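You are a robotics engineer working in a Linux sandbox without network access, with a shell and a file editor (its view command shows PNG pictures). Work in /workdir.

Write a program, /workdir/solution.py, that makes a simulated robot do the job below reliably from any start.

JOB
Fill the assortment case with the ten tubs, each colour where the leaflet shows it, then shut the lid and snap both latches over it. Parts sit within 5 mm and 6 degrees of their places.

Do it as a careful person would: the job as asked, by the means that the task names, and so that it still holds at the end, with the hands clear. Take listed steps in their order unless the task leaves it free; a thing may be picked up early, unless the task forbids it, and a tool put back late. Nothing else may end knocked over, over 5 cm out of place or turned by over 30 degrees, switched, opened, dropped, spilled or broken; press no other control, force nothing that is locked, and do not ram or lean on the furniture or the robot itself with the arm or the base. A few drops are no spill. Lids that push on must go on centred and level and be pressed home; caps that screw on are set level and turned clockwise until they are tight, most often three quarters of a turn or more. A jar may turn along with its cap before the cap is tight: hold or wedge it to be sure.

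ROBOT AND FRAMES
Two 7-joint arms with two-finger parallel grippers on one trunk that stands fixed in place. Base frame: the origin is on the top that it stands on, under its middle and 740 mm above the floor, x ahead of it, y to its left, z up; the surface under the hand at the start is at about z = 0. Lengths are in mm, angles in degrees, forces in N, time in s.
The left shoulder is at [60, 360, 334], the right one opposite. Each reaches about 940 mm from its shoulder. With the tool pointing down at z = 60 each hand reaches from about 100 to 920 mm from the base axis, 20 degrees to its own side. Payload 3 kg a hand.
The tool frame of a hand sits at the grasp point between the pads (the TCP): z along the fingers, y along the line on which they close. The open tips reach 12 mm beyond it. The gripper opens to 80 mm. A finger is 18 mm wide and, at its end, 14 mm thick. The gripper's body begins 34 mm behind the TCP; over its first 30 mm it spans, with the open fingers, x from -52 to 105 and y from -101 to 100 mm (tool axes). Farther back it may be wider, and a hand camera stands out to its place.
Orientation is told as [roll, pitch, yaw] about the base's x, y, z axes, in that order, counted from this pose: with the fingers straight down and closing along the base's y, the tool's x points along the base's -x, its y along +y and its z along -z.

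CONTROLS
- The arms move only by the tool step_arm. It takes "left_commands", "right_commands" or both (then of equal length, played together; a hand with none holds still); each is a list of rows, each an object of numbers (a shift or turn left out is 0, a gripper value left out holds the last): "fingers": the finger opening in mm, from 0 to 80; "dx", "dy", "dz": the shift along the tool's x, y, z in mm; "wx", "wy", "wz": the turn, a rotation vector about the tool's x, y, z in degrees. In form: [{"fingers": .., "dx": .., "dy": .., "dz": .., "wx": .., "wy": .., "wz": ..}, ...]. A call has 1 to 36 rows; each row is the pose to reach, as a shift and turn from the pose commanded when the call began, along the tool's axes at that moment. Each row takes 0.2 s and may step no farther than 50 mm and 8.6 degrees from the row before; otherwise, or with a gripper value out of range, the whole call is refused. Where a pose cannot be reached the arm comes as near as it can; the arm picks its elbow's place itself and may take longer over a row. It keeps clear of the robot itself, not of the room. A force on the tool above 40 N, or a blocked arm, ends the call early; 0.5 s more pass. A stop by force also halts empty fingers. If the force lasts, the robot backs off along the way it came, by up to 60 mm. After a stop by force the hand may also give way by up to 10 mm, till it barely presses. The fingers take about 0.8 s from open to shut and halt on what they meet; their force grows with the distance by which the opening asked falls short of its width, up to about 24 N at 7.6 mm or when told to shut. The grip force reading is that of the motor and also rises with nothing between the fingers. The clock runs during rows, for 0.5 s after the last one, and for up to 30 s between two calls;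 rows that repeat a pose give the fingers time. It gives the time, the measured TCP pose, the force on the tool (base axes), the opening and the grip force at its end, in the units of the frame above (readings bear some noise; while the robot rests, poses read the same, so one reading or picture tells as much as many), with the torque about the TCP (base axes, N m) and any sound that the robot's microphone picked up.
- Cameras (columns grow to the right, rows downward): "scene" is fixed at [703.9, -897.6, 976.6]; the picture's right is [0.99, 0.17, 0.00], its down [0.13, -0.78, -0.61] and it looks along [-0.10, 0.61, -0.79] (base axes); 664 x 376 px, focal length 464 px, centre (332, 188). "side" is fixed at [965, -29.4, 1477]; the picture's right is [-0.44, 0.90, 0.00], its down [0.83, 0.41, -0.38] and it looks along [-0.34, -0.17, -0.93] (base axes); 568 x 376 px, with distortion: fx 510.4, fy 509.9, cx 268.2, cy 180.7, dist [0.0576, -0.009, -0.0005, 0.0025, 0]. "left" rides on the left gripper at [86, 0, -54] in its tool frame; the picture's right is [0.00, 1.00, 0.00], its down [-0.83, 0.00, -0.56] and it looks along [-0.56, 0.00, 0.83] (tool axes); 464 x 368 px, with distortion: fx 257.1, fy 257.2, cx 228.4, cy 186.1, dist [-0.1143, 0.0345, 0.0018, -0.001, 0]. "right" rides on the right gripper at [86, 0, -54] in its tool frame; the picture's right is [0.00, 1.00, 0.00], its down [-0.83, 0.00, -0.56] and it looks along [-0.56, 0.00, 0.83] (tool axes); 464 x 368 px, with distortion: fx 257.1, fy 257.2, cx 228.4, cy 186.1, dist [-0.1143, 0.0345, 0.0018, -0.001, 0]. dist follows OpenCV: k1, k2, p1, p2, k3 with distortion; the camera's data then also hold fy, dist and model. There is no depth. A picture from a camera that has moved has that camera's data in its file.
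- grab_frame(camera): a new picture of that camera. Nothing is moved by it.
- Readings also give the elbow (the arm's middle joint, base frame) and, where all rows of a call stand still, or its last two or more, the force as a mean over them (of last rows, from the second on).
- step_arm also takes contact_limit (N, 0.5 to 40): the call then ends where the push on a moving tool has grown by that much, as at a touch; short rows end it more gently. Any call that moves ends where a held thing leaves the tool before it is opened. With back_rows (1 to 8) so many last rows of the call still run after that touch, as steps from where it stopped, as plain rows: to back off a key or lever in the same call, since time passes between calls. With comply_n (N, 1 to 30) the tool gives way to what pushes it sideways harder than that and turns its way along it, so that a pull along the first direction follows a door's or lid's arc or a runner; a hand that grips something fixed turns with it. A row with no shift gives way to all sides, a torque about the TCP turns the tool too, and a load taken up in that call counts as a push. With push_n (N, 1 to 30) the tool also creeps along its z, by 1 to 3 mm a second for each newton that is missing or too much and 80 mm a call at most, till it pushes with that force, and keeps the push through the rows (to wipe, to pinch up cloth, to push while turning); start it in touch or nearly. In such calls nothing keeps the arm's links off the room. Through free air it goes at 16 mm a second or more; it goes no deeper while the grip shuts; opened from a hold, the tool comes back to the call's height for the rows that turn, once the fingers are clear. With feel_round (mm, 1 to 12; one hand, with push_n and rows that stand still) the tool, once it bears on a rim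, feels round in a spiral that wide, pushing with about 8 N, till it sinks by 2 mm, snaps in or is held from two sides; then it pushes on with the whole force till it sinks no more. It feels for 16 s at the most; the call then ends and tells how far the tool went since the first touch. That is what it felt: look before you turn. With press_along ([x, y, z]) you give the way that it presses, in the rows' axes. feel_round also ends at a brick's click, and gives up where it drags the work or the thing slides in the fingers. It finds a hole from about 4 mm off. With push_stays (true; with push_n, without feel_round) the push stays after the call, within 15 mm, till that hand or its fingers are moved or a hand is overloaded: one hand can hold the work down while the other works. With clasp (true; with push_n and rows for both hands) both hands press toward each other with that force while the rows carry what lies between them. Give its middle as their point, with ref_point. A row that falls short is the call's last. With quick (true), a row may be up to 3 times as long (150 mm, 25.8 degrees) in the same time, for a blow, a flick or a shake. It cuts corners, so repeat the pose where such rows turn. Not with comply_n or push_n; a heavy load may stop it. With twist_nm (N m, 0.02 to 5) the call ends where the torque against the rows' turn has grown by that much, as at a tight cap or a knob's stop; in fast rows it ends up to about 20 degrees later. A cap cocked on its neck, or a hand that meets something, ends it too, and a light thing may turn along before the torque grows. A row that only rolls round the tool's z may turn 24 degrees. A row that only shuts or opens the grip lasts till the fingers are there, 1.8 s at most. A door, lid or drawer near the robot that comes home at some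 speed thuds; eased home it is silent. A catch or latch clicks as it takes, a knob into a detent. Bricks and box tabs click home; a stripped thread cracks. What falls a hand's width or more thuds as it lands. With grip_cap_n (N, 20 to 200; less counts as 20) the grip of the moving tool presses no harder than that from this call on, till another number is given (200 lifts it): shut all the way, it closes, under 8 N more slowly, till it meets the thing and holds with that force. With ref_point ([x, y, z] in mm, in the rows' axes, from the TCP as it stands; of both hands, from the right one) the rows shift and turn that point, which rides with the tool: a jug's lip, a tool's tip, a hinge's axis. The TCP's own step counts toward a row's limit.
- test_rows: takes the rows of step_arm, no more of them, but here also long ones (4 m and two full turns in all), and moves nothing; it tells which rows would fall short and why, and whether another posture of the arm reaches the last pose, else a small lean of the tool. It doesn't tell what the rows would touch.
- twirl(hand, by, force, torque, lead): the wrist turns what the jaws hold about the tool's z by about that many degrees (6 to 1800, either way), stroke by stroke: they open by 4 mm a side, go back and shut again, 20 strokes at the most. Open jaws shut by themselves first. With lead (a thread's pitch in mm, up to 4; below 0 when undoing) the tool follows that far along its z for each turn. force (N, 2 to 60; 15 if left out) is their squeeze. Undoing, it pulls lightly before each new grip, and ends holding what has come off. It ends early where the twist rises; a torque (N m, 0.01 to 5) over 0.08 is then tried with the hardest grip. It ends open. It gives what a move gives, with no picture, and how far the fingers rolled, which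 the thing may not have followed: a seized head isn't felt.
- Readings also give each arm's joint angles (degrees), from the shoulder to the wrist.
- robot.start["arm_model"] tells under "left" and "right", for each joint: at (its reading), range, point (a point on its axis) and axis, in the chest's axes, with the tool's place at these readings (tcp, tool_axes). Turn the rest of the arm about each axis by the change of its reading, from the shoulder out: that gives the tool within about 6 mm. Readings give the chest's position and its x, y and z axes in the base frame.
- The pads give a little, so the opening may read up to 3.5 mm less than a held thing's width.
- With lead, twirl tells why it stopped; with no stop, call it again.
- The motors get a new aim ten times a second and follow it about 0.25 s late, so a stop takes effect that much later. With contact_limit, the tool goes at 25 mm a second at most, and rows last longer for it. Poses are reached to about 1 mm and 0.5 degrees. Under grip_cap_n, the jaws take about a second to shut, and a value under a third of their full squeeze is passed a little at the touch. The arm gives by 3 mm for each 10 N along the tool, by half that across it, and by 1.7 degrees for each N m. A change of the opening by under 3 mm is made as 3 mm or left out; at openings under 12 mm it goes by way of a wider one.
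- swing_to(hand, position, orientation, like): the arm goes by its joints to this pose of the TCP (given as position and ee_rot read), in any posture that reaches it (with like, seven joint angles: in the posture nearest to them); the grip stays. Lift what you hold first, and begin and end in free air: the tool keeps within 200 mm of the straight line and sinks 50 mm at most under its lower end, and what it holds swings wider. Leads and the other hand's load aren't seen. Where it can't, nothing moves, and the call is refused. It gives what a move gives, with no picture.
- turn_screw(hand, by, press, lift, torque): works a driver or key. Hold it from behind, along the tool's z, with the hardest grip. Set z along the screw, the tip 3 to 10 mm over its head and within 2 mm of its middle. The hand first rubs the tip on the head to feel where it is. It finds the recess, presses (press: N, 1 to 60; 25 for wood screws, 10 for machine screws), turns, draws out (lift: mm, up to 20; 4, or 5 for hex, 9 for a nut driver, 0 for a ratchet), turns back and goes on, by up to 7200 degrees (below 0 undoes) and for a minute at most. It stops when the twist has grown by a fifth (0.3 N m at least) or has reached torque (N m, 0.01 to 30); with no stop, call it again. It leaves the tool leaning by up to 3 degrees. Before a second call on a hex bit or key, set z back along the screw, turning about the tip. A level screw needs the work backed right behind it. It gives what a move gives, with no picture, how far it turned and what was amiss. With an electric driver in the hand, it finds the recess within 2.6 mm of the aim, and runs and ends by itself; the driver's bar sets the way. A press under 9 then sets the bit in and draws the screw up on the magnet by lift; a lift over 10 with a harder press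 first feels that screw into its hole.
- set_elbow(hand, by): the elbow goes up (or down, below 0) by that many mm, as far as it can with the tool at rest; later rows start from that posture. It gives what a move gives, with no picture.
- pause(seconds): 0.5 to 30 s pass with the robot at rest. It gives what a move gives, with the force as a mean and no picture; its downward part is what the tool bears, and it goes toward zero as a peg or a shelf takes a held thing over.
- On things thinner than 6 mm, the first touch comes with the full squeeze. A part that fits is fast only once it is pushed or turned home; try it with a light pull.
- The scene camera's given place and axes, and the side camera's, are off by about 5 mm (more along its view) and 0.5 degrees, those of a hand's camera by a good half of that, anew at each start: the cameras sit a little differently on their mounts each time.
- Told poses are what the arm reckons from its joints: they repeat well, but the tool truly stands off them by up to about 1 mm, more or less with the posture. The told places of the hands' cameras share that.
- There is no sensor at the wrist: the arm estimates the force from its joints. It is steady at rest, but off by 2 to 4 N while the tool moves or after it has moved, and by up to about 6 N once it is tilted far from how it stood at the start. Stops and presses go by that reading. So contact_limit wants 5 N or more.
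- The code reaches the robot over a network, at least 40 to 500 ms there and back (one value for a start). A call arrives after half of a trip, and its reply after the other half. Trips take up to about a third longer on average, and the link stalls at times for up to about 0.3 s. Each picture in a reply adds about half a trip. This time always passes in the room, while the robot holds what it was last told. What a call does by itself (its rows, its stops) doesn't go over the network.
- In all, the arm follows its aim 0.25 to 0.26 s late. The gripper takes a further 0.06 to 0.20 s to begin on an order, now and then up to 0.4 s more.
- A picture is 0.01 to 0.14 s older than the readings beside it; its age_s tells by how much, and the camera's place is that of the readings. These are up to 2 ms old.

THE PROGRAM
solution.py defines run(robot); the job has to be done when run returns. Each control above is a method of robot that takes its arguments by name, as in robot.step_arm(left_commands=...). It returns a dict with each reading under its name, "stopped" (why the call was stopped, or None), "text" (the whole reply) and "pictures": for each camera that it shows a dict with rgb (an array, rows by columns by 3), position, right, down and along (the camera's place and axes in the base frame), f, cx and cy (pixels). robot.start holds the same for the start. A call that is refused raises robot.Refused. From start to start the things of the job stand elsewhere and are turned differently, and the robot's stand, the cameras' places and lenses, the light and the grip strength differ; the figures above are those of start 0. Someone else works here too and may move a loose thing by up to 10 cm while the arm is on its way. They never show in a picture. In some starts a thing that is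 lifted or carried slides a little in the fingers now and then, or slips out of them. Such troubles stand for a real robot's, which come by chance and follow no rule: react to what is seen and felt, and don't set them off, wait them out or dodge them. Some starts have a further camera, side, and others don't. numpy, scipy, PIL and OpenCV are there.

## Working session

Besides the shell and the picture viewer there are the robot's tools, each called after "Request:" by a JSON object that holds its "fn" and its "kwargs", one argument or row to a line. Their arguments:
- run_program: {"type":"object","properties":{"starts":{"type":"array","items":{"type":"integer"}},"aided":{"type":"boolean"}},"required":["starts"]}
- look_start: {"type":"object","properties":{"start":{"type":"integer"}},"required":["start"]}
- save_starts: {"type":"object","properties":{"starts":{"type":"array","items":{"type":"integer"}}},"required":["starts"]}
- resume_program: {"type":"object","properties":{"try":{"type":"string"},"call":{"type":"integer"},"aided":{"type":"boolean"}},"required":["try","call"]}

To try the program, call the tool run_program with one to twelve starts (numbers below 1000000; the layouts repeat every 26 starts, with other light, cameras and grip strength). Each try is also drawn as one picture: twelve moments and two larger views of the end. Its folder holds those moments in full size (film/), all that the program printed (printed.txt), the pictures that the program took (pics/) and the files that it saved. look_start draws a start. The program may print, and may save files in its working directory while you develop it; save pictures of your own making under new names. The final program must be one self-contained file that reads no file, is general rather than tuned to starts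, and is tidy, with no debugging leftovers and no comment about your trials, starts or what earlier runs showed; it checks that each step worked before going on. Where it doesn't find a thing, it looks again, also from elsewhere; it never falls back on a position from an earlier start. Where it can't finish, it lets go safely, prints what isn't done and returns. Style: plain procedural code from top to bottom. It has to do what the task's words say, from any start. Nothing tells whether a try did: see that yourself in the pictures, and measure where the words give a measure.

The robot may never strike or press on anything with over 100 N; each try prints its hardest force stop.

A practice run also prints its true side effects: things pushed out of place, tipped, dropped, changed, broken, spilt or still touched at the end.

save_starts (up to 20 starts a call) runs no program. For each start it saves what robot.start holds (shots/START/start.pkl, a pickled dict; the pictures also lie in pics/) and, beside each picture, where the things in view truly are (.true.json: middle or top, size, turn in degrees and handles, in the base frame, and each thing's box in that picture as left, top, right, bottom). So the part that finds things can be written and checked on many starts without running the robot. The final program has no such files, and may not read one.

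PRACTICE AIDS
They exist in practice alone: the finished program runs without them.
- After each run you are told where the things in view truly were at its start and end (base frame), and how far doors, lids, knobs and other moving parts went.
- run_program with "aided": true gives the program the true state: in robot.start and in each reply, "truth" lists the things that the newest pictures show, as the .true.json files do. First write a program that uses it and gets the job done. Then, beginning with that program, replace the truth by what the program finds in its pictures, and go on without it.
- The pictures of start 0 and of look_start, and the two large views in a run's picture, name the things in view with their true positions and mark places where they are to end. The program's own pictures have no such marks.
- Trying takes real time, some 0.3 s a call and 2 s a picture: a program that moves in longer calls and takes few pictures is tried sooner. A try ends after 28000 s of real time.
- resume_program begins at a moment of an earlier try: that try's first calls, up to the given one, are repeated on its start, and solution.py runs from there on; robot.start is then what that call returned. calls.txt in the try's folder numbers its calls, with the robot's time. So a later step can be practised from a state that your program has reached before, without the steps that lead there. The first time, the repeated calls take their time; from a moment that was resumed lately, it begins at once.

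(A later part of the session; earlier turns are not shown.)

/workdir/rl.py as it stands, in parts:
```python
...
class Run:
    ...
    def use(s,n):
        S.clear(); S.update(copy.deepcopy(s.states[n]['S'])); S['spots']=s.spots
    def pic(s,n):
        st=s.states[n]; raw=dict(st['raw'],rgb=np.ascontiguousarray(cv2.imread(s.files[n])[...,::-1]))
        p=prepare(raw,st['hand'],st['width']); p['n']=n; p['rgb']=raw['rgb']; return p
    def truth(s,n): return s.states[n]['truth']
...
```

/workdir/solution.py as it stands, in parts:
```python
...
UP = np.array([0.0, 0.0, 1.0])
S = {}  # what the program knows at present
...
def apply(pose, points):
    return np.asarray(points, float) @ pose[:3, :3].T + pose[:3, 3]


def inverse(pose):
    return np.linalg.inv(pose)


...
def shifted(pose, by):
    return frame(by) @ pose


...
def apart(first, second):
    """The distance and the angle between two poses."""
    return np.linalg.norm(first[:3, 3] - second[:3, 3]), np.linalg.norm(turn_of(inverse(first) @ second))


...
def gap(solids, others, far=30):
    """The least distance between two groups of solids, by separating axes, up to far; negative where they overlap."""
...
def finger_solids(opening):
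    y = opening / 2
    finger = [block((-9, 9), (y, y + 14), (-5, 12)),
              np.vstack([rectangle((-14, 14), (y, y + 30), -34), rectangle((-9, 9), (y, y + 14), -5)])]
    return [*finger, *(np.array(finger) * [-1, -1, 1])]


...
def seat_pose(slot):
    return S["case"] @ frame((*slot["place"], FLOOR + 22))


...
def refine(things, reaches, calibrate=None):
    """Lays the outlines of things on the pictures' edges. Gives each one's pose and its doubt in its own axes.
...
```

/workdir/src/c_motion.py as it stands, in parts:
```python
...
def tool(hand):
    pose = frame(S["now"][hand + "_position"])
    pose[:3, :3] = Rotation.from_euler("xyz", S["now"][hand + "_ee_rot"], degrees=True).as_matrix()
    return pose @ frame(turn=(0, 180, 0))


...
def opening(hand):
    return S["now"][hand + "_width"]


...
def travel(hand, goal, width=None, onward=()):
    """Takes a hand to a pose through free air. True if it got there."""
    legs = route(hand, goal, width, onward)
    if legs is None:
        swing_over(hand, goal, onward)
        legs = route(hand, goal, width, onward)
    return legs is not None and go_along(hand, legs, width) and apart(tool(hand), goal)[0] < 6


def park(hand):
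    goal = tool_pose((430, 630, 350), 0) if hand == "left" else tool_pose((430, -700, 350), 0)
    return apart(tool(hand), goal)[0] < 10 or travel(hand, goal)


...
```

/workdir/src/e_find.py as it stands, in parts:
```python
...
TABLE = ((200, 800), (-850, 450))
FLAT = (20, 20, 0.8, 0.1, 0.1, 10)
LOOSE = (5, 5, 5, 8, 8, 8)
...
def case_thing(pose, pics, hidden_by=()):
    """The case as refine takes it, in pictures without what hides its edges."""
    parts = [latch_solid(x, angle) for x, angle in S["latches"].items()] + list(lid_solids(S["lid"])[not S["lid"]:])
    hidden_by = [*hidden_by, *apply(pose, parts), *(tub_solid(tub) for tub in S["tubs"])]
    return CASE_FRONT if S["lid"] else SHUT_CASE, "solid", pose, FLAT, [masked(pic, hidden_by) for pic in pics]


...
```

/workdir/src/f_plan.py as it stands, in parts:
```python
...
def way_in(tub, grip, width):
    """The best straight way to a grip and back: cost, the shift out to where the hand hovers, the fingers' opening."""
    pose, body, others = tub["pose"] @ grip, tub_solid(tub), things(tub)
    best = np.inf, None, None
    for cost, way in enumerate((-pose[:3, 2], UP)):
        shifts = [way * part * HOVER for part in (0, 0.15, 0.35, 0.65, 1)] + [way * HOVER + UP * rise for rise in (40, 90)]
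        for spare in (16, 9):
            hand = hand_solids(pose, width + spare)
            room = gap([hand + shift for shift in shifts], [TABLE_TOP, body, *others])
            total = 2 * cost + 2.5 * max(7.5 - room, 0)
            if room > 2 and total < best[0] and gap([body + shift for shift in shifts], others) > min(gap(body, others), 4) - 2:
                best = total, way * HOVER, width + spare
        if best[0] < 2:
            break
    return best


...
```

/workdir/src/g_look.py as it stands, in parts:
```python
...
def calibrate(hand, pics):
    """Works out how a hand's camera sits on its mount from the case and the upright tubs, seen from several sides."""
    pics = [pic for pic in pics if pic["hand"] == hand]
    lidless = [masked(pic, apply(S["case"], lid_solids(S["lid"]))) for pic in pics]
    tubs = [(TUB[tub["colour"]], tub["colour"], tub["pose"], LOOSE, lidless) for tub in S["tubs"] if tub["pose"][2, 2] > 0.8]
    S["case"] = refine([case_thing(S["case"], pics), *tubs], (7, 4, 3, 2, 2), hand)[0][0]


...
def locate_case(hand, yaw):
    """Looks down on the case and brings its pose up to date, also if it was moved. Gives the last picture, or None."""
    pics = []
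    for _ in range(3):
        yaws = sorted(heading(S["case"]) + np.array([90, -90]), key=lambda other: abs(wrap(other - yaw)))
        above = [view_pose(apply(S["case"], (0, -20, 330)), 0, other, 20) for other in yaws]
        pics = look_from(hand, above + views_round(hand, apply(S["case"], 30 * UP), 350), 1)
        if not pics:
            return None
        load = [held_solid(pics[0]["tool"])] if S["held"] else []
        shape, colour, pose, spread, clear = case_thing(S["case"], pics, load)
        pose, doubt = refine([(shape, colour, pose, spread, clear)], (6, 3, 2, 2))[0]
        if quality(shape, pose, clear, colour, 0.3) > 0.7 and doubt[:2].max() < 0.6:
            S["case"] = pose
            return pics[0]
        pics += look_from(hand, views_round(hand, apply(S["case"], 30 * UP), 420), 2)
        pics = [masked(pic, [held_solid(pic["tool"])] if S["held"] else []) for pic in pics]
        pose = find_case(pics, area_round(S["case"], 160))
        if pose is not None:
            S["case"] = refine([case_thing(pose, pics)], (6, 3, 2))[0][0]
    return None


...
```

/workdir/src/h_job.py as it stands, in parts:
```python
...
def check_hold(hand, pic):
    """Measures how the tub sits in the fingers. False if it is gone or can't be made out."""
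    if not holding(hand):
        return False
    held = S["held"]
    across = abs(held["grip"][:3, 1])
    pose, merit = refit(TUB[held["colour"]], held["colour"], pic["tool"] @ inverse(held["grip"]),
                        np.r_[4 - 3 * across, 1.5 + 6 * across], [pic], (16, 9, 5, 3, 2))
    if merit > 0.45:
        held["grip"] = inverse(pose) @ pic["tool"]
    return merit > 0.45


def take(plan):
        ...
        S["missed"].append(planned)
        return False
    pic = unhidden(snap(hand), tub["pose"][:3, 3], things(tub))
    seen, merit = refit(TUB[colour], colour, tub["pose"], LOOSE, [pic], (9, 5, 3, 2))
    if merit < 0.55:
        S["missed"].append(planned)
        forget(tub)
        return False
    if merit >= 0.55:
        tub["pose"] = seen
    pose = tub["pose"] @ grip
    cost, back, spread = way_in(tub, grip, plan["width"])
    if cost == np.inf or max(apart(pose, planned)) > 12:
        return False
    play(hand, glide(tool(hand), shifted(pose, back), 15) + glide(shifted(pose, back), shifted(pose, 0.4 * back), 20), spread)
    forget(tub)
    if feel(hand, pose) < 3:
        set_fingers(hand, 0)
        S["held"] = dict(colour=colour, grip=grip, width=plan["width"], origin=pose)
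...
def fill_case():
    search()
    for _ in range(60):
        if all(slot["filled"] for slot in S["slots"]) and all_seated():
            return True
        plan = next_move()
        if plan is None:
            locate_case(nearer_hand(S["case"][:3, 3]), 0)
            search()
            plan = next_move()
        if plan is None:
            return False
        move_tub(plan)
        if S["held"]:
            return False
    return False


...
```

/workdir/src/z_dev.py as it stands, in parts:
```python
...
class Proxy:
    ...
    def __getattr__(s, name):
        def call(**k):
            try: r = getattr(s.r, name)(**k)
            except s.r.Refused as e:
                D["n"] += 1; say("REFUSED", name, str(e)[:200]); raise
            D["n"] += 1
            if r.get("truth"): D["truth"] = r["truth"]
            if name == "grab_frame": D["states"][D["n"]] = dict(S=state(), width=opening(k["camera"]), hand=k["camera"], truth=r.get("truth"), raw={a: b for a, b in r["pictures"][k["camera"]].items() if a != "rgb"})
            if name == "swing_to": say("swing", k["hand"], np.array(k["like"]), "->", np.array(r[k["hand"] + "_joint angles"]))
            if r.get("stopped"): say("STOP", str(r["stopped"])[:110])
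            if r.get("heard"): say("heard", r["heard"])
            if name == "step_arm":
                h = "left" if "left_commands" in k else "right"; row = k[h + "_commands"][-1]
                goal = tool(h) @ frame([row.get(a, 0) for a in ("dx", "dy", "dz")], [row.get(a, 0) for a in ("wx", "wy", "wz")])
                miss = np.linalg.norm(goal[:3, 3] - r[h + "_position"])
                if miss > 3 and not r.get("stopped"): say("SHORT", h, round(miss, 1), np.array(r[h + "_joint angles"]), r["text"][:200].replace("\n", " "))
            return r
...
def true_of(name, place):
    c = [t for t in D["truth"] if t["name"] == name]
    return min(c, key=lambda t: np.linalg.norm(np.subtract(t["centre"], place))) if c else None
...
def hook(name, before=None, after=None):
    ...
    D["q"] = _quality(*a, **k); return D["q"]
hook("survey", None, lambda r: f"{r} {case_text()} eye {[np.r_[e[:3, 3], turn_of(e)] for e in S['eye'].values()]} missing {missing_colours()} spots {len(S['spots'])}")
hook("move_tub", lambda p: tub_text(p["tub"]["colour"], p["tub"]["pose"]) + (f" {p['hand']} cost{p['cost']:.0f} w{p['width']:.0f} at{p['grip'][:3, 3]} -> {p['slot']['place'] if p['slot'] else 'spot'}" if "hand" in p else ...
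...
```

View /workdir/v/a.png

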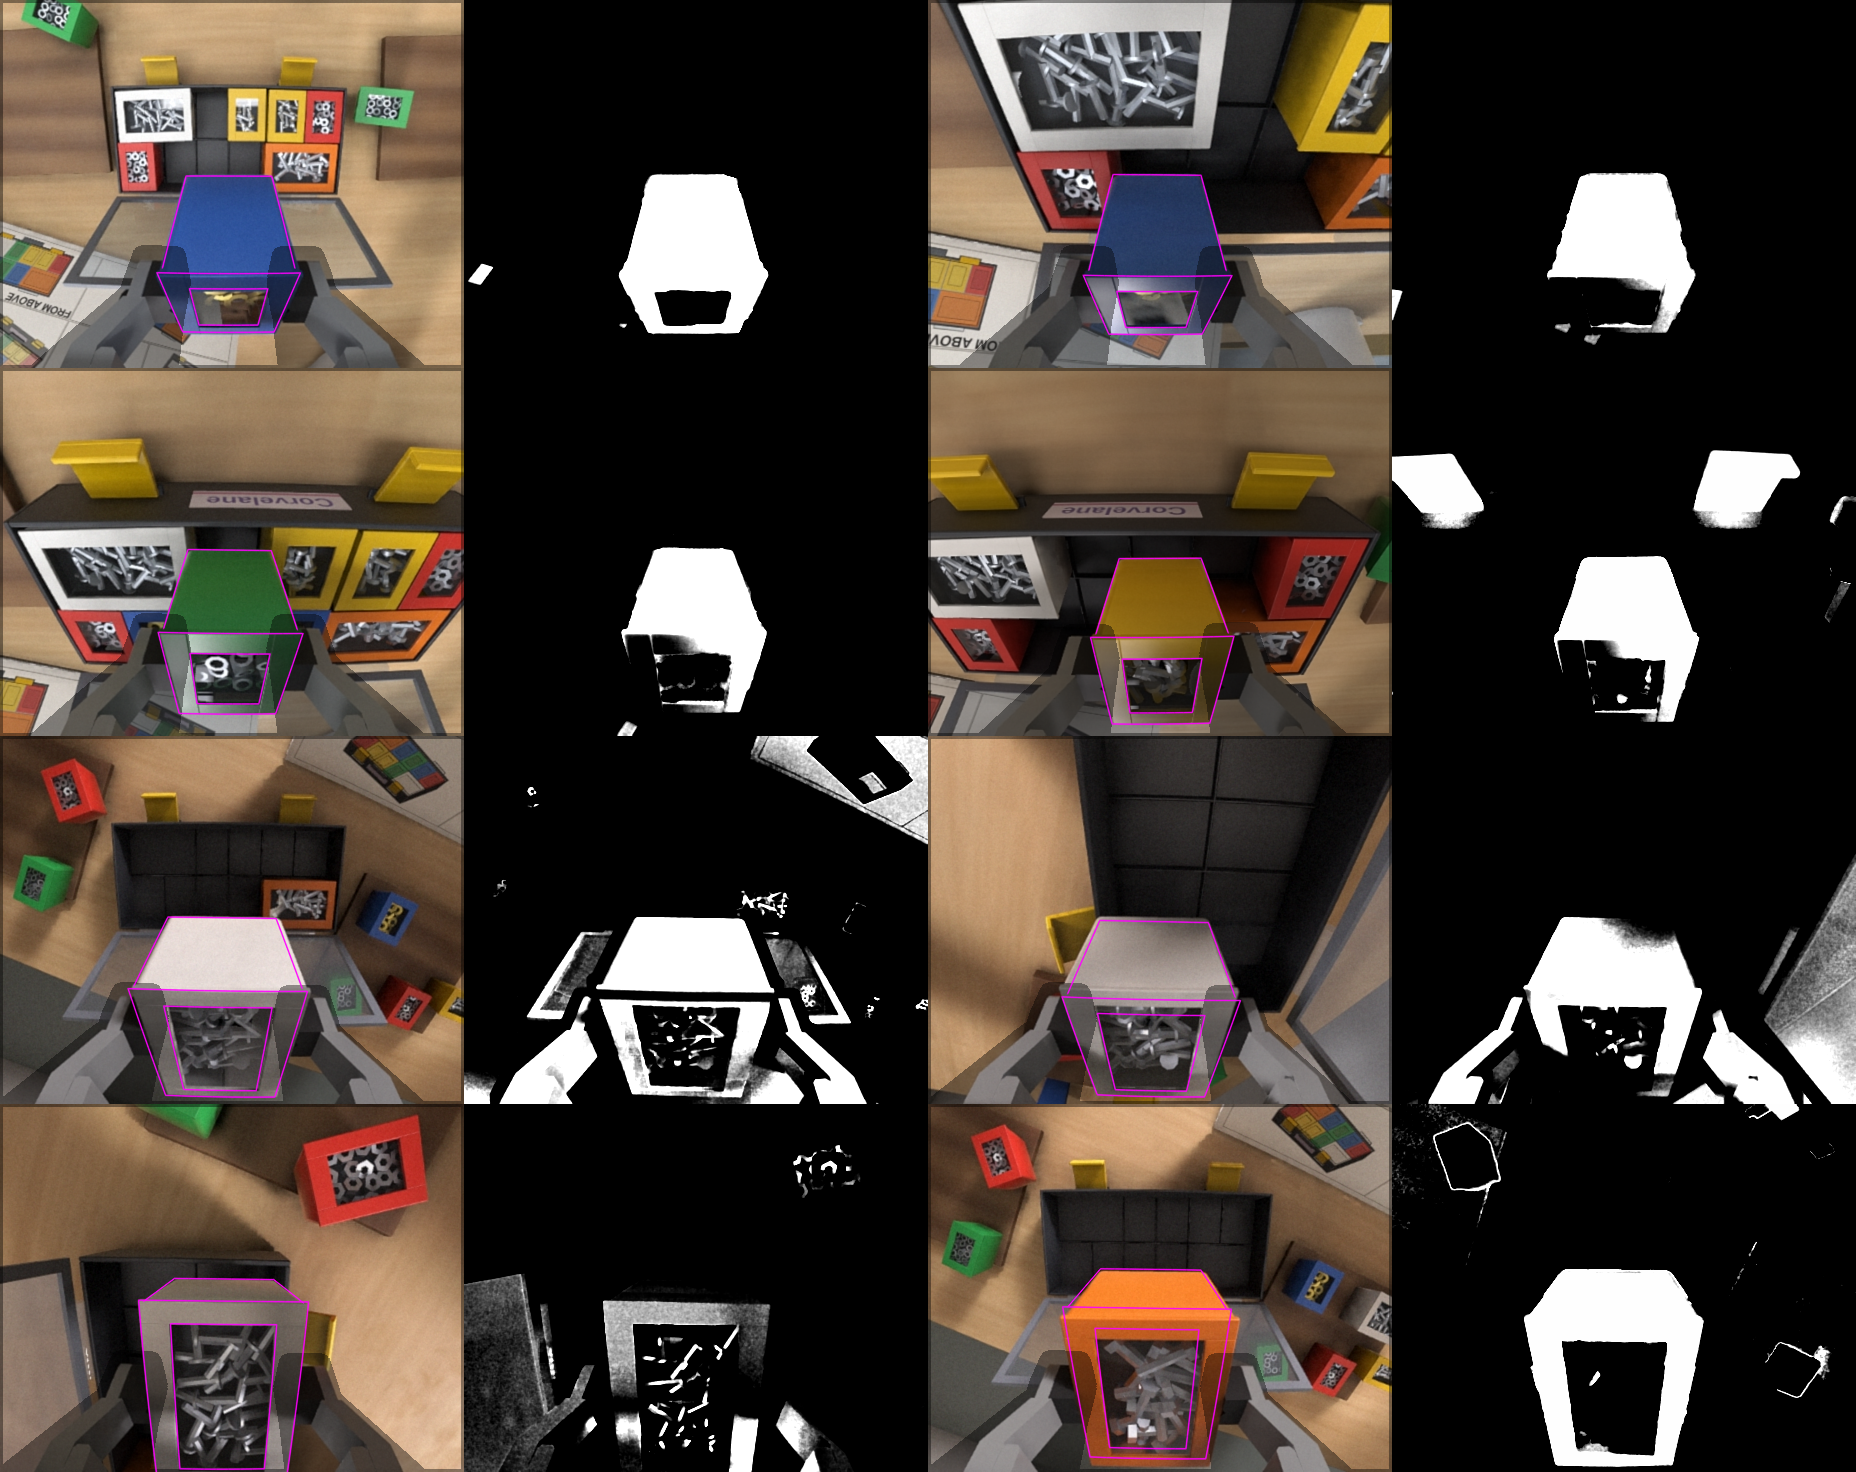

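```bash
cd /workdir
python3 - <<'EOF'
import re
def sub(f,a,b):
    s=open('src/'+f).read(); assert s.count(a)==1,(f,a,s.count(a)); open('src/'+f,'w').write(s.replace(a,b))
sub('e_find.py','FLAT = (20, 20, 0.8, 0.1, 0.1, 10)','FLAT = (20, 20, 0.01, 0.01, 0.01, 10)')
sub('g_look.py','''    S["case"] = refine([case_thing(S["case"], pics), *tubs], (7, 4, 3, 2, 2), hand)[0][0]
''','''    shape, colour, pose, spread, clear = case_thing(S["case"], pics)
    pose = refine([(shape, colour, pose, np.add(spread, (0, 0, 0.8, 0, 0, 0)), clear), *tubs], (7, 4, 3, 2, 2), hand)[0][0]
    S["case"] = shifted(pose, -pose[2, 3] * UP)
''')
sub('g_look.py','colour, 0.3) > 0.7','colour, 0.3) > 0.55')
sub('f_plan.py','''    best = np.inf, None, None
    for cost, way in enumerate((-pose[:3, 2], UP)):''','''    best = np.inf, None, None
    if gap(apply(pose, finger_solids(width)), others) < 0:
        return best
    for cost, way in enumerate((-pose[:3, 2], UP)):''')
sub('h_job.py','''    if merit > 0.45:
        held["grip"] = inverse(pose) @ pic["tool"]
    return merit > 0.45''','''    if merit > 0.75 or merit > 0.4 and not held.get("sure"):
        held["grip"] = inverse(pose) @ pic["tool"]
        held["sure"] = merit > 0.75
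    return True''')
sub('h_job.py','''    if merit >= 0.55:
        tub["pose"] = seen
''','''    tub["pose"] = seen
''')
sub('h_job.py','for _ in range(60):','for _ in range(30):')
sub('c_motion.py','apart(tool(hand), goal)[0] < 6','apart(tool(hand), goal)[0] < 10')
sub('z_dev.py','if miss > 3 and','if miss > 6 and')
sub('z_dev.py','hook("survey"','''_seated = seated
def seated(slot, pics):
    good, pose = _seated(slot, pics)
    t = true_of(slot["colour"] + " tub", seat_pose(slot)[:3, 3])
    if t and SEAT_BY_TRUTH:
        return bool(np.linalg.norm(seat_pose(slot)[:3, 3] - t["centre"]) < 5.5 and t["tilt"] < 4), pose
    return good, pose
SEAT_BY_TRUTH = True
def held_text(r, hand, pic):
    t = S["held"] and true_of(S["held"]["colour"] + " tub", pic["tool"][:3, 3])
    return f"{r} w{opening(hand)} est{inverse(S['held']['grip'])[:3, 3]} true{apply(inverse(pic['tool']), t['centre'])}" if t else str(r)
hook("check_hold", None, held_text)
hook("survey"''')
sub('z_dev.py','str(r["stopped"])[:110]','str(r["stopped"])[:75].replace("the force on the tool", "force")')
EOF
cat src/*.py > solution.py; python3 -c "import solution"; rm -f log.txt
```

```text
(no output)
```

Request:
{"fn": "run_program", "kwargs": {
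  "starts": [26,28,29,30,31,32,33,34],
  "aided": true
}}

```text
start 26: the program ran to its end; ended at 599 s after 296 calls; force stops 0; side effects: none; picture: runs/014_start26/film.png
truly, at the start (base frame, mm): assortment case middle [470.0, -158.0, 26.0], turned 88.0 degrees; red tub middle [606.0, -300.0, 22.0], turned 103.0 degrees; yellow tub middle [551.0, -456.0, 34.0], turned 92.0 degrees; yellow tub middle [566.0, 190.0, 34.0], turned -10.0 degrees; green tub middle [503.0, -336.0, 30.0], turned -6.0 degrees; white tub middle [472.0, 145.0, 34.0], turned 90.0 degrees; orange tub middle [481.0, -551.0, 34.0], turned 87.0 degrees; blue tub middle [569.0, -546.0, 34.0], turned -89.0 degrees; green tub middle [607.0, 19.0, 34.0], turned -27.0 degrees; blue tub middle [488.0, 56.0, 34.0], turned 26.0 degrees; red tub middle [568.0, 100.0, 34.0], turned 90.0 degrees; left tub board middle [503.0, -458.0, 6.0], turned 92.0 degrees; left case latch middle [543.0, -235.0, 35.0], turned to 65.0 degrees (shut 0.0, open 65.0); case lid middle [386.0, -156.0, 113.0], turned to 108.0 degrees (shut 0.0, open 108.0); right case latch middle [548.0, -85.0, 35.0], turned to 65.0 degrees (shut 0.0, open 65.0); right tub board middle [520.0, 100.0, 6.0], turned 90.0 degrees
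truly, at the end (base frame, mm): assortment case middle [464.0, -158.0, 26.0], turned 89.0 degrees; red tub middle [487.0, -259.0, 28.0], turned 89.0 degrees; yellow tub middle [487.0, -219.0, 28.0], turned 89.0 degrees; yellow tub middle [488.0, -179.0, 28.0], turned -91.0 degrees; green tub middle [434.0, -136.0, 28.0], turned 89.0 degrees; white tub middle [492.0, -76.0, 28.0], turned 89.0 degrees; orange tub middle [432.0, -239.0, 28.0], turned 89.0 degrees; blue tub middle [433.0, -178.0, 28.0], turned -92.0 degrees; green tub middle [490.0, -139.0, 28.0], turned 88.0 degrees; blue tub middle [436.0, -96.0, 28.0], turned 89.0 degrees; red tub middle [436.0, -55.0, 28.0], turned 90.0 degrees; right case latch middle [525.0, -84.0, 45.0], turned to -0.0 degrees (shut 0.0, open 65.0); case lid middle [463.0, -158.0, 53.0], turned to -0.0 degrees (shut 0.0, open 108.0); left case latch middle [521.0, -234.0, 45.0], turned to -0.0 degrees (shut 0.0, open 65.0); right tub board middle [520.0, 100.0, 6.0], turned 90.0 degrees; assortment leaflet middle [219.0, 55.0, 133.0], turned 71.0 degrees
truly, parts that move: left case latch turns from 0 (shut) to 65 (open) degrees: 65 at the start, 0 to 65 on the way, -0 at the end; case lid turns from 0 (shut) to 108 (open) degrees: 108 at the start, -0 to 108 on the way, -0 at the end; right case latch turns from 0 (shut) to 65 (open) degrees: 65 at the start, -0 to 65 on the way, -0 at the end
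CRASH name)(**k)
             ~~~~~~~~~~~~~~~~~~^^^^^
           ~~~~~~~~~~~~^^
Refused: row 1 steps farther than a row can; nothing moved

start 28: the program ran to its end; ended at 1158 s after 557 calls; force stops 0; side effects: none; picture: runs/014_start28/film.png
truly, at the start (base frame, mm): assortment case middle [469.0, -215.0, 26.0], turned -175.0 degrees; red tub middle [463.0, -439.0, 34.0], turned 17.0 degrees; yellow tub middle [583.0, -488.0, 34.0], turned -130.0 degrees; yellow tub middle [568.0, 122.0, 34.0], turned 90.0 degrees; green tub middle [575.0, -405.0, 34.0], turned -158.0 degrees; white tub middle [481.0, 116.0, 34.0], turned -61.0 degrees; orange tub middle [453.0, -635.0, 28.0], turned -169.0 degrees; blue tub middle [470.0, -538.0, 34.0], turned -34.0 degrees; green tub middle [568.0, -22.0, 34.0], turned 90.0 degrees; blue tub middle [478.0, 15.0, 34.0], turned 27.0 degrees; red tub middle [568.0, 50.0, 34.0], turned 90.0 degrees; left case latch middle [537.0, -133.0, 35.0], turned to 65.0 degrees (shut 0.0, open 65.0); case lid middle [476.0, -298.0, 113.0], turned to 108.0 degrees (shut 0.0, open 108.0); right tub board middle [520.0, 50.0, 6.0], turned 90.0 degrees; left tub board middle [520.0, -500.0, 6.0], turned 90.0 degrees; right case latch middle [388.0, -146.0, 35.0], turned to 65.0 degrees (shut 0.0, open 65.0)
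truly, at the end (base frame, mm): assortment case middle [469.0, -215.0, 26.0], turned -175.0 degrees; red tub middle [369.0, -255.0, 28.0], turned -175.0 degrees; yellow tub middle [487.0, -187.0, 28.0], turned 5.0 degrees; yellow tub middle [529.0, -185.0, 28.0], turned 4.0 degrees; green tub middle [437.0, -658.0, 19.0], turned -141.0 degrees; white tub middle [385.0, -197.0, 28.0], turned -175.0 degrees; orange tub middle [554.0, -239.0, 28.0], turned 5.0 degrees; blue tub middle [493.0, -243.0, 28.0], turned 6.0 degrees; green tub middle [447.0, -193.0, 28.0], turned -175.0 degrees; blue tub middle [409.0, -251.0, 28.0], turned 5.0 degrees; red tub middle [569.0, -180.0, 28.0], turned 5.0 degrees; blue cloth middle [515.0, 482.0, 20.0], its own corners [[509.0, 362.0, 1.0], [471.0, 474.0, 3.0], [592.0, 540.0, 1.0], [571.0, 415.0, 1.0]], 29% lying open; left tub board middle [520.0, -500.0, 6.0], turned 90.0 degrees
truly, parts that move: left case latch turns from 0 (shut) to 65 (open) degrees: 65 at the start, 65 to 65 on the way, 65 at the end; case lid turns from 0 (shut) to 108 (open) degrees: 108 at the start, 108 to 108 on the way, 108 at the end; right case latch turns from 0 (shut) to 65 (open) degrees: 65 at the start, 65 to 65 on the way, 65 at the end
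Not done: tubs not seated (green); the lid and the latches are open.

start 29: the program ran to its end; ended at 575 s after 305 calls; force stops 0; side effects: none; picture: runs/014_start29/film.png
truly, at the start (base frame, mm): assortment case middle [520.0, -212.0, 26.0], turned -36.0 degrees; red tub middle [624.0, -420.0, 30.0], turned -83.0 degrees; yellow tub middle [472.0, -641.0, 22.0], turned -116.0 degrees; yellow tub middle [567.0, 150.0, 34.0], turned -75.0 degrees; green tub middle [539.0, -386.0, 34.0], turned -16.0 degrees; white tub middle [465.0, 152.0, 34.0], turned -91.0 degrees; orange tub middle [473.0, -478.0, 34.0], turned -111.0 degrees; blue tub middle [560.0, -661.0, 22.0], turned -175.0 degrees; green tub middle [568.0, -22.0, 34.0], turned 90.0 degrees; blue tub middle [472.0, -22.0, 34.0], turned 90.0 degrees; red tub middle [568.0, 50.0, 34.0], turned 90.0 degrees; case lid middle [570.0, -143.0, 113.0], turned to 108.0 degrees (shut 0.0, open 108.0); right tub board middle [520.0, 50.0, 6.0], turned 90.0 degrees; left case latch middle [415.0, -229.0, 35.0], turned to 65.0 degrees (shut 0.0, open 65.0); right case latch middle [537.0, -317.0, 35.0], turned to 65.0 degrees (shut 0.0, open 65.0); left tub board middle [515.0, -489.0, 6.0], turned 88.0 degrees
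truly, at the end (base frame, mm): assortment case middle [526.0, -205.0, 26.0], turned -36.0 degrees; red tub middle [627.0, -241.0, 28.0], turned -37.0 degrees; yellow tub middle [495.0, -214.0, 28.0], turned -37.0 degrees; yellow tub middle [462.0, -189.0, 28.0], turned -37.0 degrees; green tub middle [528.0, -239.0, 28.0], turned -36.0 degrees; white tub middle [578.0, -274.0, 28.0], turned 144.0 degrees; orange tub middle [478.0, -131.0, 28.0], turned -36.0 degrees; blue tub middle [593.0, -217.0, 28.0], turned -36.0 degrees; green tub middle [560.0, -194.0, 28.0], turned -36.0 degrees; blue tub middle [528.0, -168.0, 28.0], turned 144.0 degrees; red tub middle [427.0, -165.0, 28.0], turned -37.0 degrees; blue cloth middle [515.0, 482.0, 20.0], its own corners [[509.0, 362.0, 1.0], [471.0, 474.0, 3.0], [592.0, 540.0, 1.0], [571.0, 415.0, 1.0]], 29% lying open; left tub board middle [515.0, -489.0, 6.0], turned 88.0 degrees
truly, parts that move: case lid turns from 0 (shut) to 108 (open) degrees: 108 at the start, -0 to 108 on the way, -0 at the end; left case latch turns from 0 (shut) to 65 (open) degrees: 65 at the start, -0 to 65 on the way, -0 at the end; right case latch turns from 0 (shut) to 65 (open) degrees: 65 at the start, 0 to 65 on the way, -0 at the end
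Done: ten tubs seated, the lid shut and both latches snapped.

start 30: the program ran to its end; ended at 598 s after 331 calls; force stops 0; side effects: none; picture: runs/014_start30/film.png
truly, at the start (base frame, mm): assortment case middle [487.0, -168.0, 26.0], turned 98.0 degrees; red tub middle [651.0, -455.0, 19.0], turned -10.0 degrees; yellow tub middle [561.0, -613.0, 22.0], turned 25.0 degrees; yellow tub middle [542.0, 184.0, 34.0], turned 100.0 degrees; green tub middle [569.0, -362.0, 34.0], turned 50.0 degrees; white tub middle [469.0, 167.0, 34.0], turned -79.0 degrees; orange tub middle [461.0, -589.0, 27.0], turned -170.0 degrees; blue tub middle [453.0, -488.0, 34.0], turned -98.0 degrees; green tub middle [566.0, 42.0, 34.0], turned 100.0 degrees; blue tub middle [484.0, 56.0, 34.0], turned -71.0 degrees; red tub middle [554.0, 113.0, 34.0], turned 100.0 degrees; left tub board middle [520.0, -450.0, 6.0], turned 90.0 degrees; case lid middle [404.0, -179.0, 113.0], turned to 108.0 degrees (shut 0.0, open 108.0); right case latch middle [552.0, -84.0, 35.0], turned to 65.0 degrees (shut 0.0, open 65.0); left case latch middle [572.0, -233.0, 35.0], turned to 65.0 degrees (shut 0.0, open 65.0); right tub board middle [507.0, 105.0, 6.0], turned 100.0 degrees
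truly, at the end (base frame, mm): assortment case middle [483.0, -170.0, 26.0], turned 97.0 degrees; red tub middle [522.0, -269.0, 28.0], turned 97.0 degrees; yellow tub middle [517.0, -229.0, 28.0], turned 97.0 degrees; yellow tub middle [512.0, -188.0, 28.0], turned 97.0 degrees; green tub middle [450.0, -154.0, 28.0], turned 99.0 degrees; white tub middle [499.0, -86.0, 28.0], turned -83.0 degrees; orange tub middle [463.0, -255.0, 28.0], turned -83.0 degrees; blue tub middle [456.0, -195.0, 28.0], turned -83.0 degrees; green tub middle [506.0, -147.0, 28.0], turned 98.0 degrees; blue tub middle [445.0, -114.0, 28.0], turned -82.0 degrees; red tub middle [439.0, -72.0, 28.0], turned 97.0 degrees; blue cloth middle [514.0, 532.0, 20.0], its own corners [[509.0, 412.0, 1.0], [471.0, 524.0, 3.0], [592.0, 590.0, 1.0], [570.0, 465.0, 1.0]], 29% lying open; left tub board middle [520.0, -450.0, 6.0], turned 90.0 degrees
truly, parts that move: case lid turns from 0 (shut) to 108 (open) degrees: 108 at the start, -0 to 108 on the way, -0 at the end; right case latch turns from 0 (shut) to 65 (open) degrees: 65 at the start, -0 to 65 on the way, -0 at the end; left case latch turns from 0 (shut) to 65 (open) degrees: 65 at the start, 0 to 65 on the way, -0 at the end
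Done: ten tubs seated, the lid shut and both latches snapped.

start 31: the program ran to its end; ended at 508 s after 286 calls; force stops 0; side effects: none; picture: runs/014_start31/film.png
truly, at the start (base frame, mm): assortment case middle [495.0, -153.0, 26.0], turned -174.0 degrees; red tub middle [484.0, -342.0, 34.0], turned 131.0 degrees; yellow tub middle [588.0, -437.0, 34.0], turned 88.0 degrees; yellow tub middle [501.0, 200.0, 34.0], turned 106.0 degrees; green tub middle [582.0, -304.0, 22.0], turned -120.0 degrees; white tub middle [468.0, 110.0, 34.0], turned 86.0 degrees; orange tub middle [490.0, -478.0, 34.0], turned 88.0 degrees; blue tub middle [551.0, -607.0, 22.0], turned -94.0 degrees; green tub middle [568.0, 28.0, 34.0], turned 90.0 degrees; blue tub middle [472.0, 28.0, 34.0], turned 90.0 degrees; red tub middle [568.0, 100.0, 34.0], turned 90.0 degrees; case lid middle [504.0, -237.0, 113.0], turned to 108.0 degrees (shut 0.0, open 108.0); left case latch middle [561.0, -70.0, 35.0], turned to 65.0 degrees (shut 0.0, open 65.0); right tub board middle [520.0, 100.0, 6.0], turned 90.0 degrees; left tub board middle [540.0, -435.0, 6.0], turned 88.0 degrees; right case latch middle [412.0, -86.0, 35.0], turned to 65.0 degrees (shut 0.0, open 65.0)
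truly, at the end (base frame, mm): assortment case middle [494.0, -155.0, 26.0], turned -174.0 degrees; red tub middle [396.0, -197.0, 28.0], turned 7.0 degrees; yellow tub middle [553.0, -124.0, 28.0], turned -174.0 degrees; yellow tub middle [512.0, -127.0, 28.0], turned 6.0 degrees; green tub middle [478.0, -189.0, 28.0], turned 7.0 degrees; white tub middle [410.0, -139.0, 28.0], turned 6.0 degrees; orange tub middle [580.0, -177.0, 28.0], turned -173.0 degrees; blue tub middle [519.0, -183.0, 28.0], turned 8.0 degrees; green tub middle [471.0, -132.0, 28.0], turned 6.0 degrees; blue tub middle [436.0, -191.0, 28.0], turned -173.0 degrees; red tub middle [593.0, -119.0, 28.0], turned 6.0 degrees; blue cloth middle [514.0, 532.0, 20.0], its own corners [[509.0, 412.0, 1.0], [471.0, 524.0, 3.0], [592.0, 590.0, 1.0], [570.0, 465.0, 1.0]], 29% lying open; left tub board middle [540.0, -437.0, 6.0], turned 87.0 degrees
truly, parts that move: case lid turns from 0 (shut) to 108 (open) degrees: 108 at the start, -0 to 108 on the way, -0 at the end; left case latch turns from 0 (shut) to 65 (open) degrees: 65 at the start, -0 to 65 on the way, -0 at the end; right case latch turns from 0 (shut) to 65 (open) degrees: 65 at the start, 0 to 65 on the way, -0 at the end
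Done: ten tubs seated, the lid shut and both latches snapped.

start 32: the program ran to its end; ended at 800 s after 409 calls; force stops 1, the hardest at 40 N; side effects: none; picture: runs/014_start32/film.png
truly, at the start (base frame, mm): assortment case middle [490.0, -175.0, 26.0], turned 90.0 degrees; red tub middle [483.0, -352.0, 34.0], turned -134.0 degrees; yellow tub middle [456.0, -586.0, 22.0], turned 56.0 degrees; yellow tub middle [564.0, 221.0, 30.0], turned 5.0 degrees; green tub middle [611.0, -327.0, 30.0], turned 18.0 degrees; white tub middle [482.0, 104.0, 34.0], turned -168.0 degrees; orange tub middle [452.0, -465.0, 34.0], turned -27.0 degrees; blue tub middle [567.0, -483.0, 34.0], turned -71.0 degrees; green tub middle [559.0, 4.0, 34.0], turned 20.0 degrees; blue tub middle [472.0, 28.0, 34.0], turned 90.0 degrees; red tub middle [568.0, 100.0, 34.0], turned 90.0 degrees; right case latch middle [565.0, -100.0, 35.0], turned to 65.0 degrees (shut 0.0, open 65.0); left tub board middle [520.0, -450.0, 6.0], turned 90.0 degrees; case lid middle [406.0, -175.0, 113.0], turned to 108.0 degrees (shut 0.0, open 108.0); right tub board middle [520.0, 100.0, 6.0], turned 90.0 degrees; left case latch middle [565.0, -250.0, 35.0], turned to 65.0 degrees (shut 0.0, open 65.0)
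truly, at the end (base frame, mm): assortment case middle [484.0, -176.0, 26.0], turned 89.0 degrees; red tub middle [507.0, -279.0, 28.0], turned -91.0 degrees; yellow tub middle [509.0, -238.0, 28.0], turned 89.0 degrees; yellow tub middle [510.0, -198.0, 28.0], turned -91.0 degrees; green tub middle [510.0, -156.0, 28.0], turned 88.0 degrees; white tub middle [511.0, -95.0, 28.0], turned -92.0 degrees; orange tub middle [451.0, -257.0, 28.0], turned -91.0 degrees; blue tub middle [452.0, -195.0, 28.0], turned 89.0 degrees; green tub middle [453.0, -155.0, 28.0], turned 89.0 degrees; blue tub middle [456.0, -113.0, 28.0], turned 88.0 degrees; red tub middle [456.0, -73.0, 28.0], turned 88.0 degrees; blue cloth middle [514.0, 532.0, 20.0], its own corners [[509.0, 412.0, 1.0], [471.0, 524.0, 3.0], [592.0, 590.0, 1.0], [570.0, 465.0, 1.0]], 29% lying open; left tub board middle [520.0, -450.0, 6.0], turned 90.0 degrees
truly, parts that move: right case latch turns from 0 (shut) to 65 (open) degrees: 65 at the start, -0 to 65 on the way, -0 at the end; case lid turns from 0 (shut) to 108 (open) degrees: 108 at the start, -0 to 108 on the way, -0 at the end; left case latch turns from 0 (shut) to 65 (open) degrees: 65 at the start, 0 to 65 on the way, -0 at the end
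Done: ten tubs seated, the lid shut and both latches snapped.

start 33: the program ran to its end; ended at 773 s after 383 calls; force stops 0; side effects: none; picture: runs/014_start33/film.png
truly, at the start (base frame, mm): assortment case middle [491.0, -181.0, 26.0], turned 176.0 degrees; red tub middle [478.0, -308.0, 28.0], turned 172.0 degrees; yellow tub middle [468.0, -565.0, 29.0], turned 159.0 degrees; yellow tub middle [568.0, 172.0, 34.0], turned 90.0 degrees; green tub middle [601.0, -325.0, 30.0], turned -170.0 degrees; white tub middle [462.0, 180.0, 34.0], turned 24.0 degrees; orange tub middle [579.0, -616.0, 22.0], turned 105.0 degrees; blue tub middle [534.0, -444.0, 34.0], turned 111.0 degrees; green tub middle [650.0, 20.0, 19.0], turned 11.0 degrees; blue tub middle [498.0, 27.0, 34.0], turned 23.0 degrees; red tub middle [568.0, 100.0, 34.0], turned 90.0 degrees; left case latch middle [571.0, -111.0, 35.0], turned to 65.0 degrees (shut 0.0, open 65.0); left tub board middle [517.0, -441.0, 6.0], turned 87.0 degrees; case lid middle [485.0, -265.0, 113.0], turned to 108.0 degrees (shut 0.0, open 108.0); right tub board middle [520.0, 100.0, 6.0], turned 90.0 degrees; right case latch middle [422.0, -100.0, 35.0], turned to 65.0 degrees (shut 0.0, open 65.0)
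truly, at the end (base frame, mm): assortment case middle [492.0, -185.0, 26.0], turned 174.0 degrees; red tub middle [386.0, -205.0, 28.0], turned -6.0 degrees; yellow tub middle [516.0, -162.0, 28.0], turned 173.0 degrees; yellow tub middle [556.0, -167.0, 28.0], turned -6.0 degrees; green tub middle [467.0, -214.0, 28.0], turned -6.0 degrees; white tub middle [412.0, -151.0, 28.0], turned -5.0 degrees; orange tub middle [571.0, -224.0, 28.0], turned 173.0 degrees; blue tub middle [508.0, -219.0, 28.0], turned 173.0 degrees; green tub middle [475.0, -159.0, 28.0], turned -8.0 degrees; blue tub middle [428.0, -209.0, 28.0], turned -6.0 degrees; red tub middle [597.0, -172.0, 28.0], turned 174.0 degrees; blue cloth middle [514.0, 532.0, 20.0], its own corners [[509.0, 412.0, 1.0], [471.0, 524.0, 3.0], [592.0, 590.0, 1.0], [570.0, 465.0, 1.0]], 29% lying open; left tub board middle [517.0, -441.0, 6.0], turned 87.0 degrees
truly, parts that move: left case latch turns from 0 (shut) to 65 (open) degrees: 65 at the start, 0 to 65 on the way, -0 at the end; case lid turns from 0 (shut) to 108 (open) degrees: 108 at the start, -0 to 108 on the way, -0 at the end; right case latch turns from 0 (shut) to 65 (open) degrees: 65 at the start, 0 to 65 on the way, 0 at the end
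Done: ten tubs seated, the lid shut and both latches snapped.

start 34: the program ran to its end; ended at 526 s after 227 calls; force stops 0; side effects: none; picture: runs/014_start34/film.png
truly, at the start (base frame, mm): assortment case middle [519.0, -202.0, 26.0], turned 157.0 degrees; red tub middle [471.0, -410.0, 34.0], turned 135.0 degrees; yellow tub middle [523.0, -649.0, 22.0], turned -55.0 degrees; yellow tub middle [563.0, 133.0, 34.0], turned 53.0 degrees; green tub middle [596.0, -340.0, 19.0], turned -67.0 degrees; white tub middle [456.0, 130.0, 34.0], turned 45.0 degrees; orange tub middle [451.0, -532.0, 34.0], turned 126.0 degrees; blue tub middle [585.0, -492.0, 34.0], turned -6.0 degrees; green tub middle [555.0, -22.0, 34.0], turned 81.0 degrees; blue tub middle [488.0, 20.0, 34.0], turned 85.0 degrees; red tub middle [566.0, 49.0, 34.0], turned 81.0 degrees; case lid middle [487.0, -279.0, 113.0], turned to 108.0 degrees (shut 0.0, open 108.0); right case latch middle [479.0, -103.0, 35.0], turned to 65.0 degrees (shut 0.0, open 65.0); left case latch middle [618.0, -161.0, 35.0], turned to 65.0 degrees (shut 0.0, open 65.0); right tub board middle [519.0, 57.0, 6.0], turned 81.0 degrees; left tub board middle [520.0, -500.0, 6.0], turned 90.0 degrees
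truly, at the end (base frame, mm): assortment case middle [519.0, -202.0, 26.0], turned 157.0 degrees; red tub middle [412.0, -191.0, 28.0], turned -23.0 degrees; yellow tub middle [585.0, -203.0, 28.0], turned -22.0 degrees; yellow tub middle [548.0, -186.0, 28.0], turned -23.0 degrees; green tub middle [596.0, -340.0, 19.0], turned -67.0 degrees; white tub middle [453.0, -147.0, 28.0], turned 156.0 degrees; orange tub middle [583.0, -263.0, 28.0], turned 157.0 degrees; blue tub middle [526.0, -238.0, 28.0], turned 158.0 degrees; green tub middle [508.0, -172.0, 28.0], turned -24.0 degrees; blue tub middle [450.0, -207.0, 28.0], turned 157.0 degrees; red tub middle [624.0, -219.0, 28.0], turned -23.0 degrees; blue cloth middle [514.0, 482.0, 20.0], its own corners [[509.0, 362.0, 1.0], [471.0, 474.0, 3.0], [592.0, 540.0, 1.0], [570.0, 415.0, 1.0]], 29% lying open; left tub board middle [520.0, -500.0, 6.0], turned 90.0 degrees
truly, parts that move: case lid turns from 0 (shut) to 108 (open) degrees: 108 at the start, 108 to 108 on the way, 108 at the end; right case latch turns from 0 (shut) to 65 (open) degrees: 65 at the start, 65 to 65 on the way, 65 at the end; left case latch turns from 0 (shut) to 65 (open) degrees: 65 at the start, 65 to 65 on the way, 65 at the end
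Not done: tubs not seated (green); the lid and the latches are open.
```

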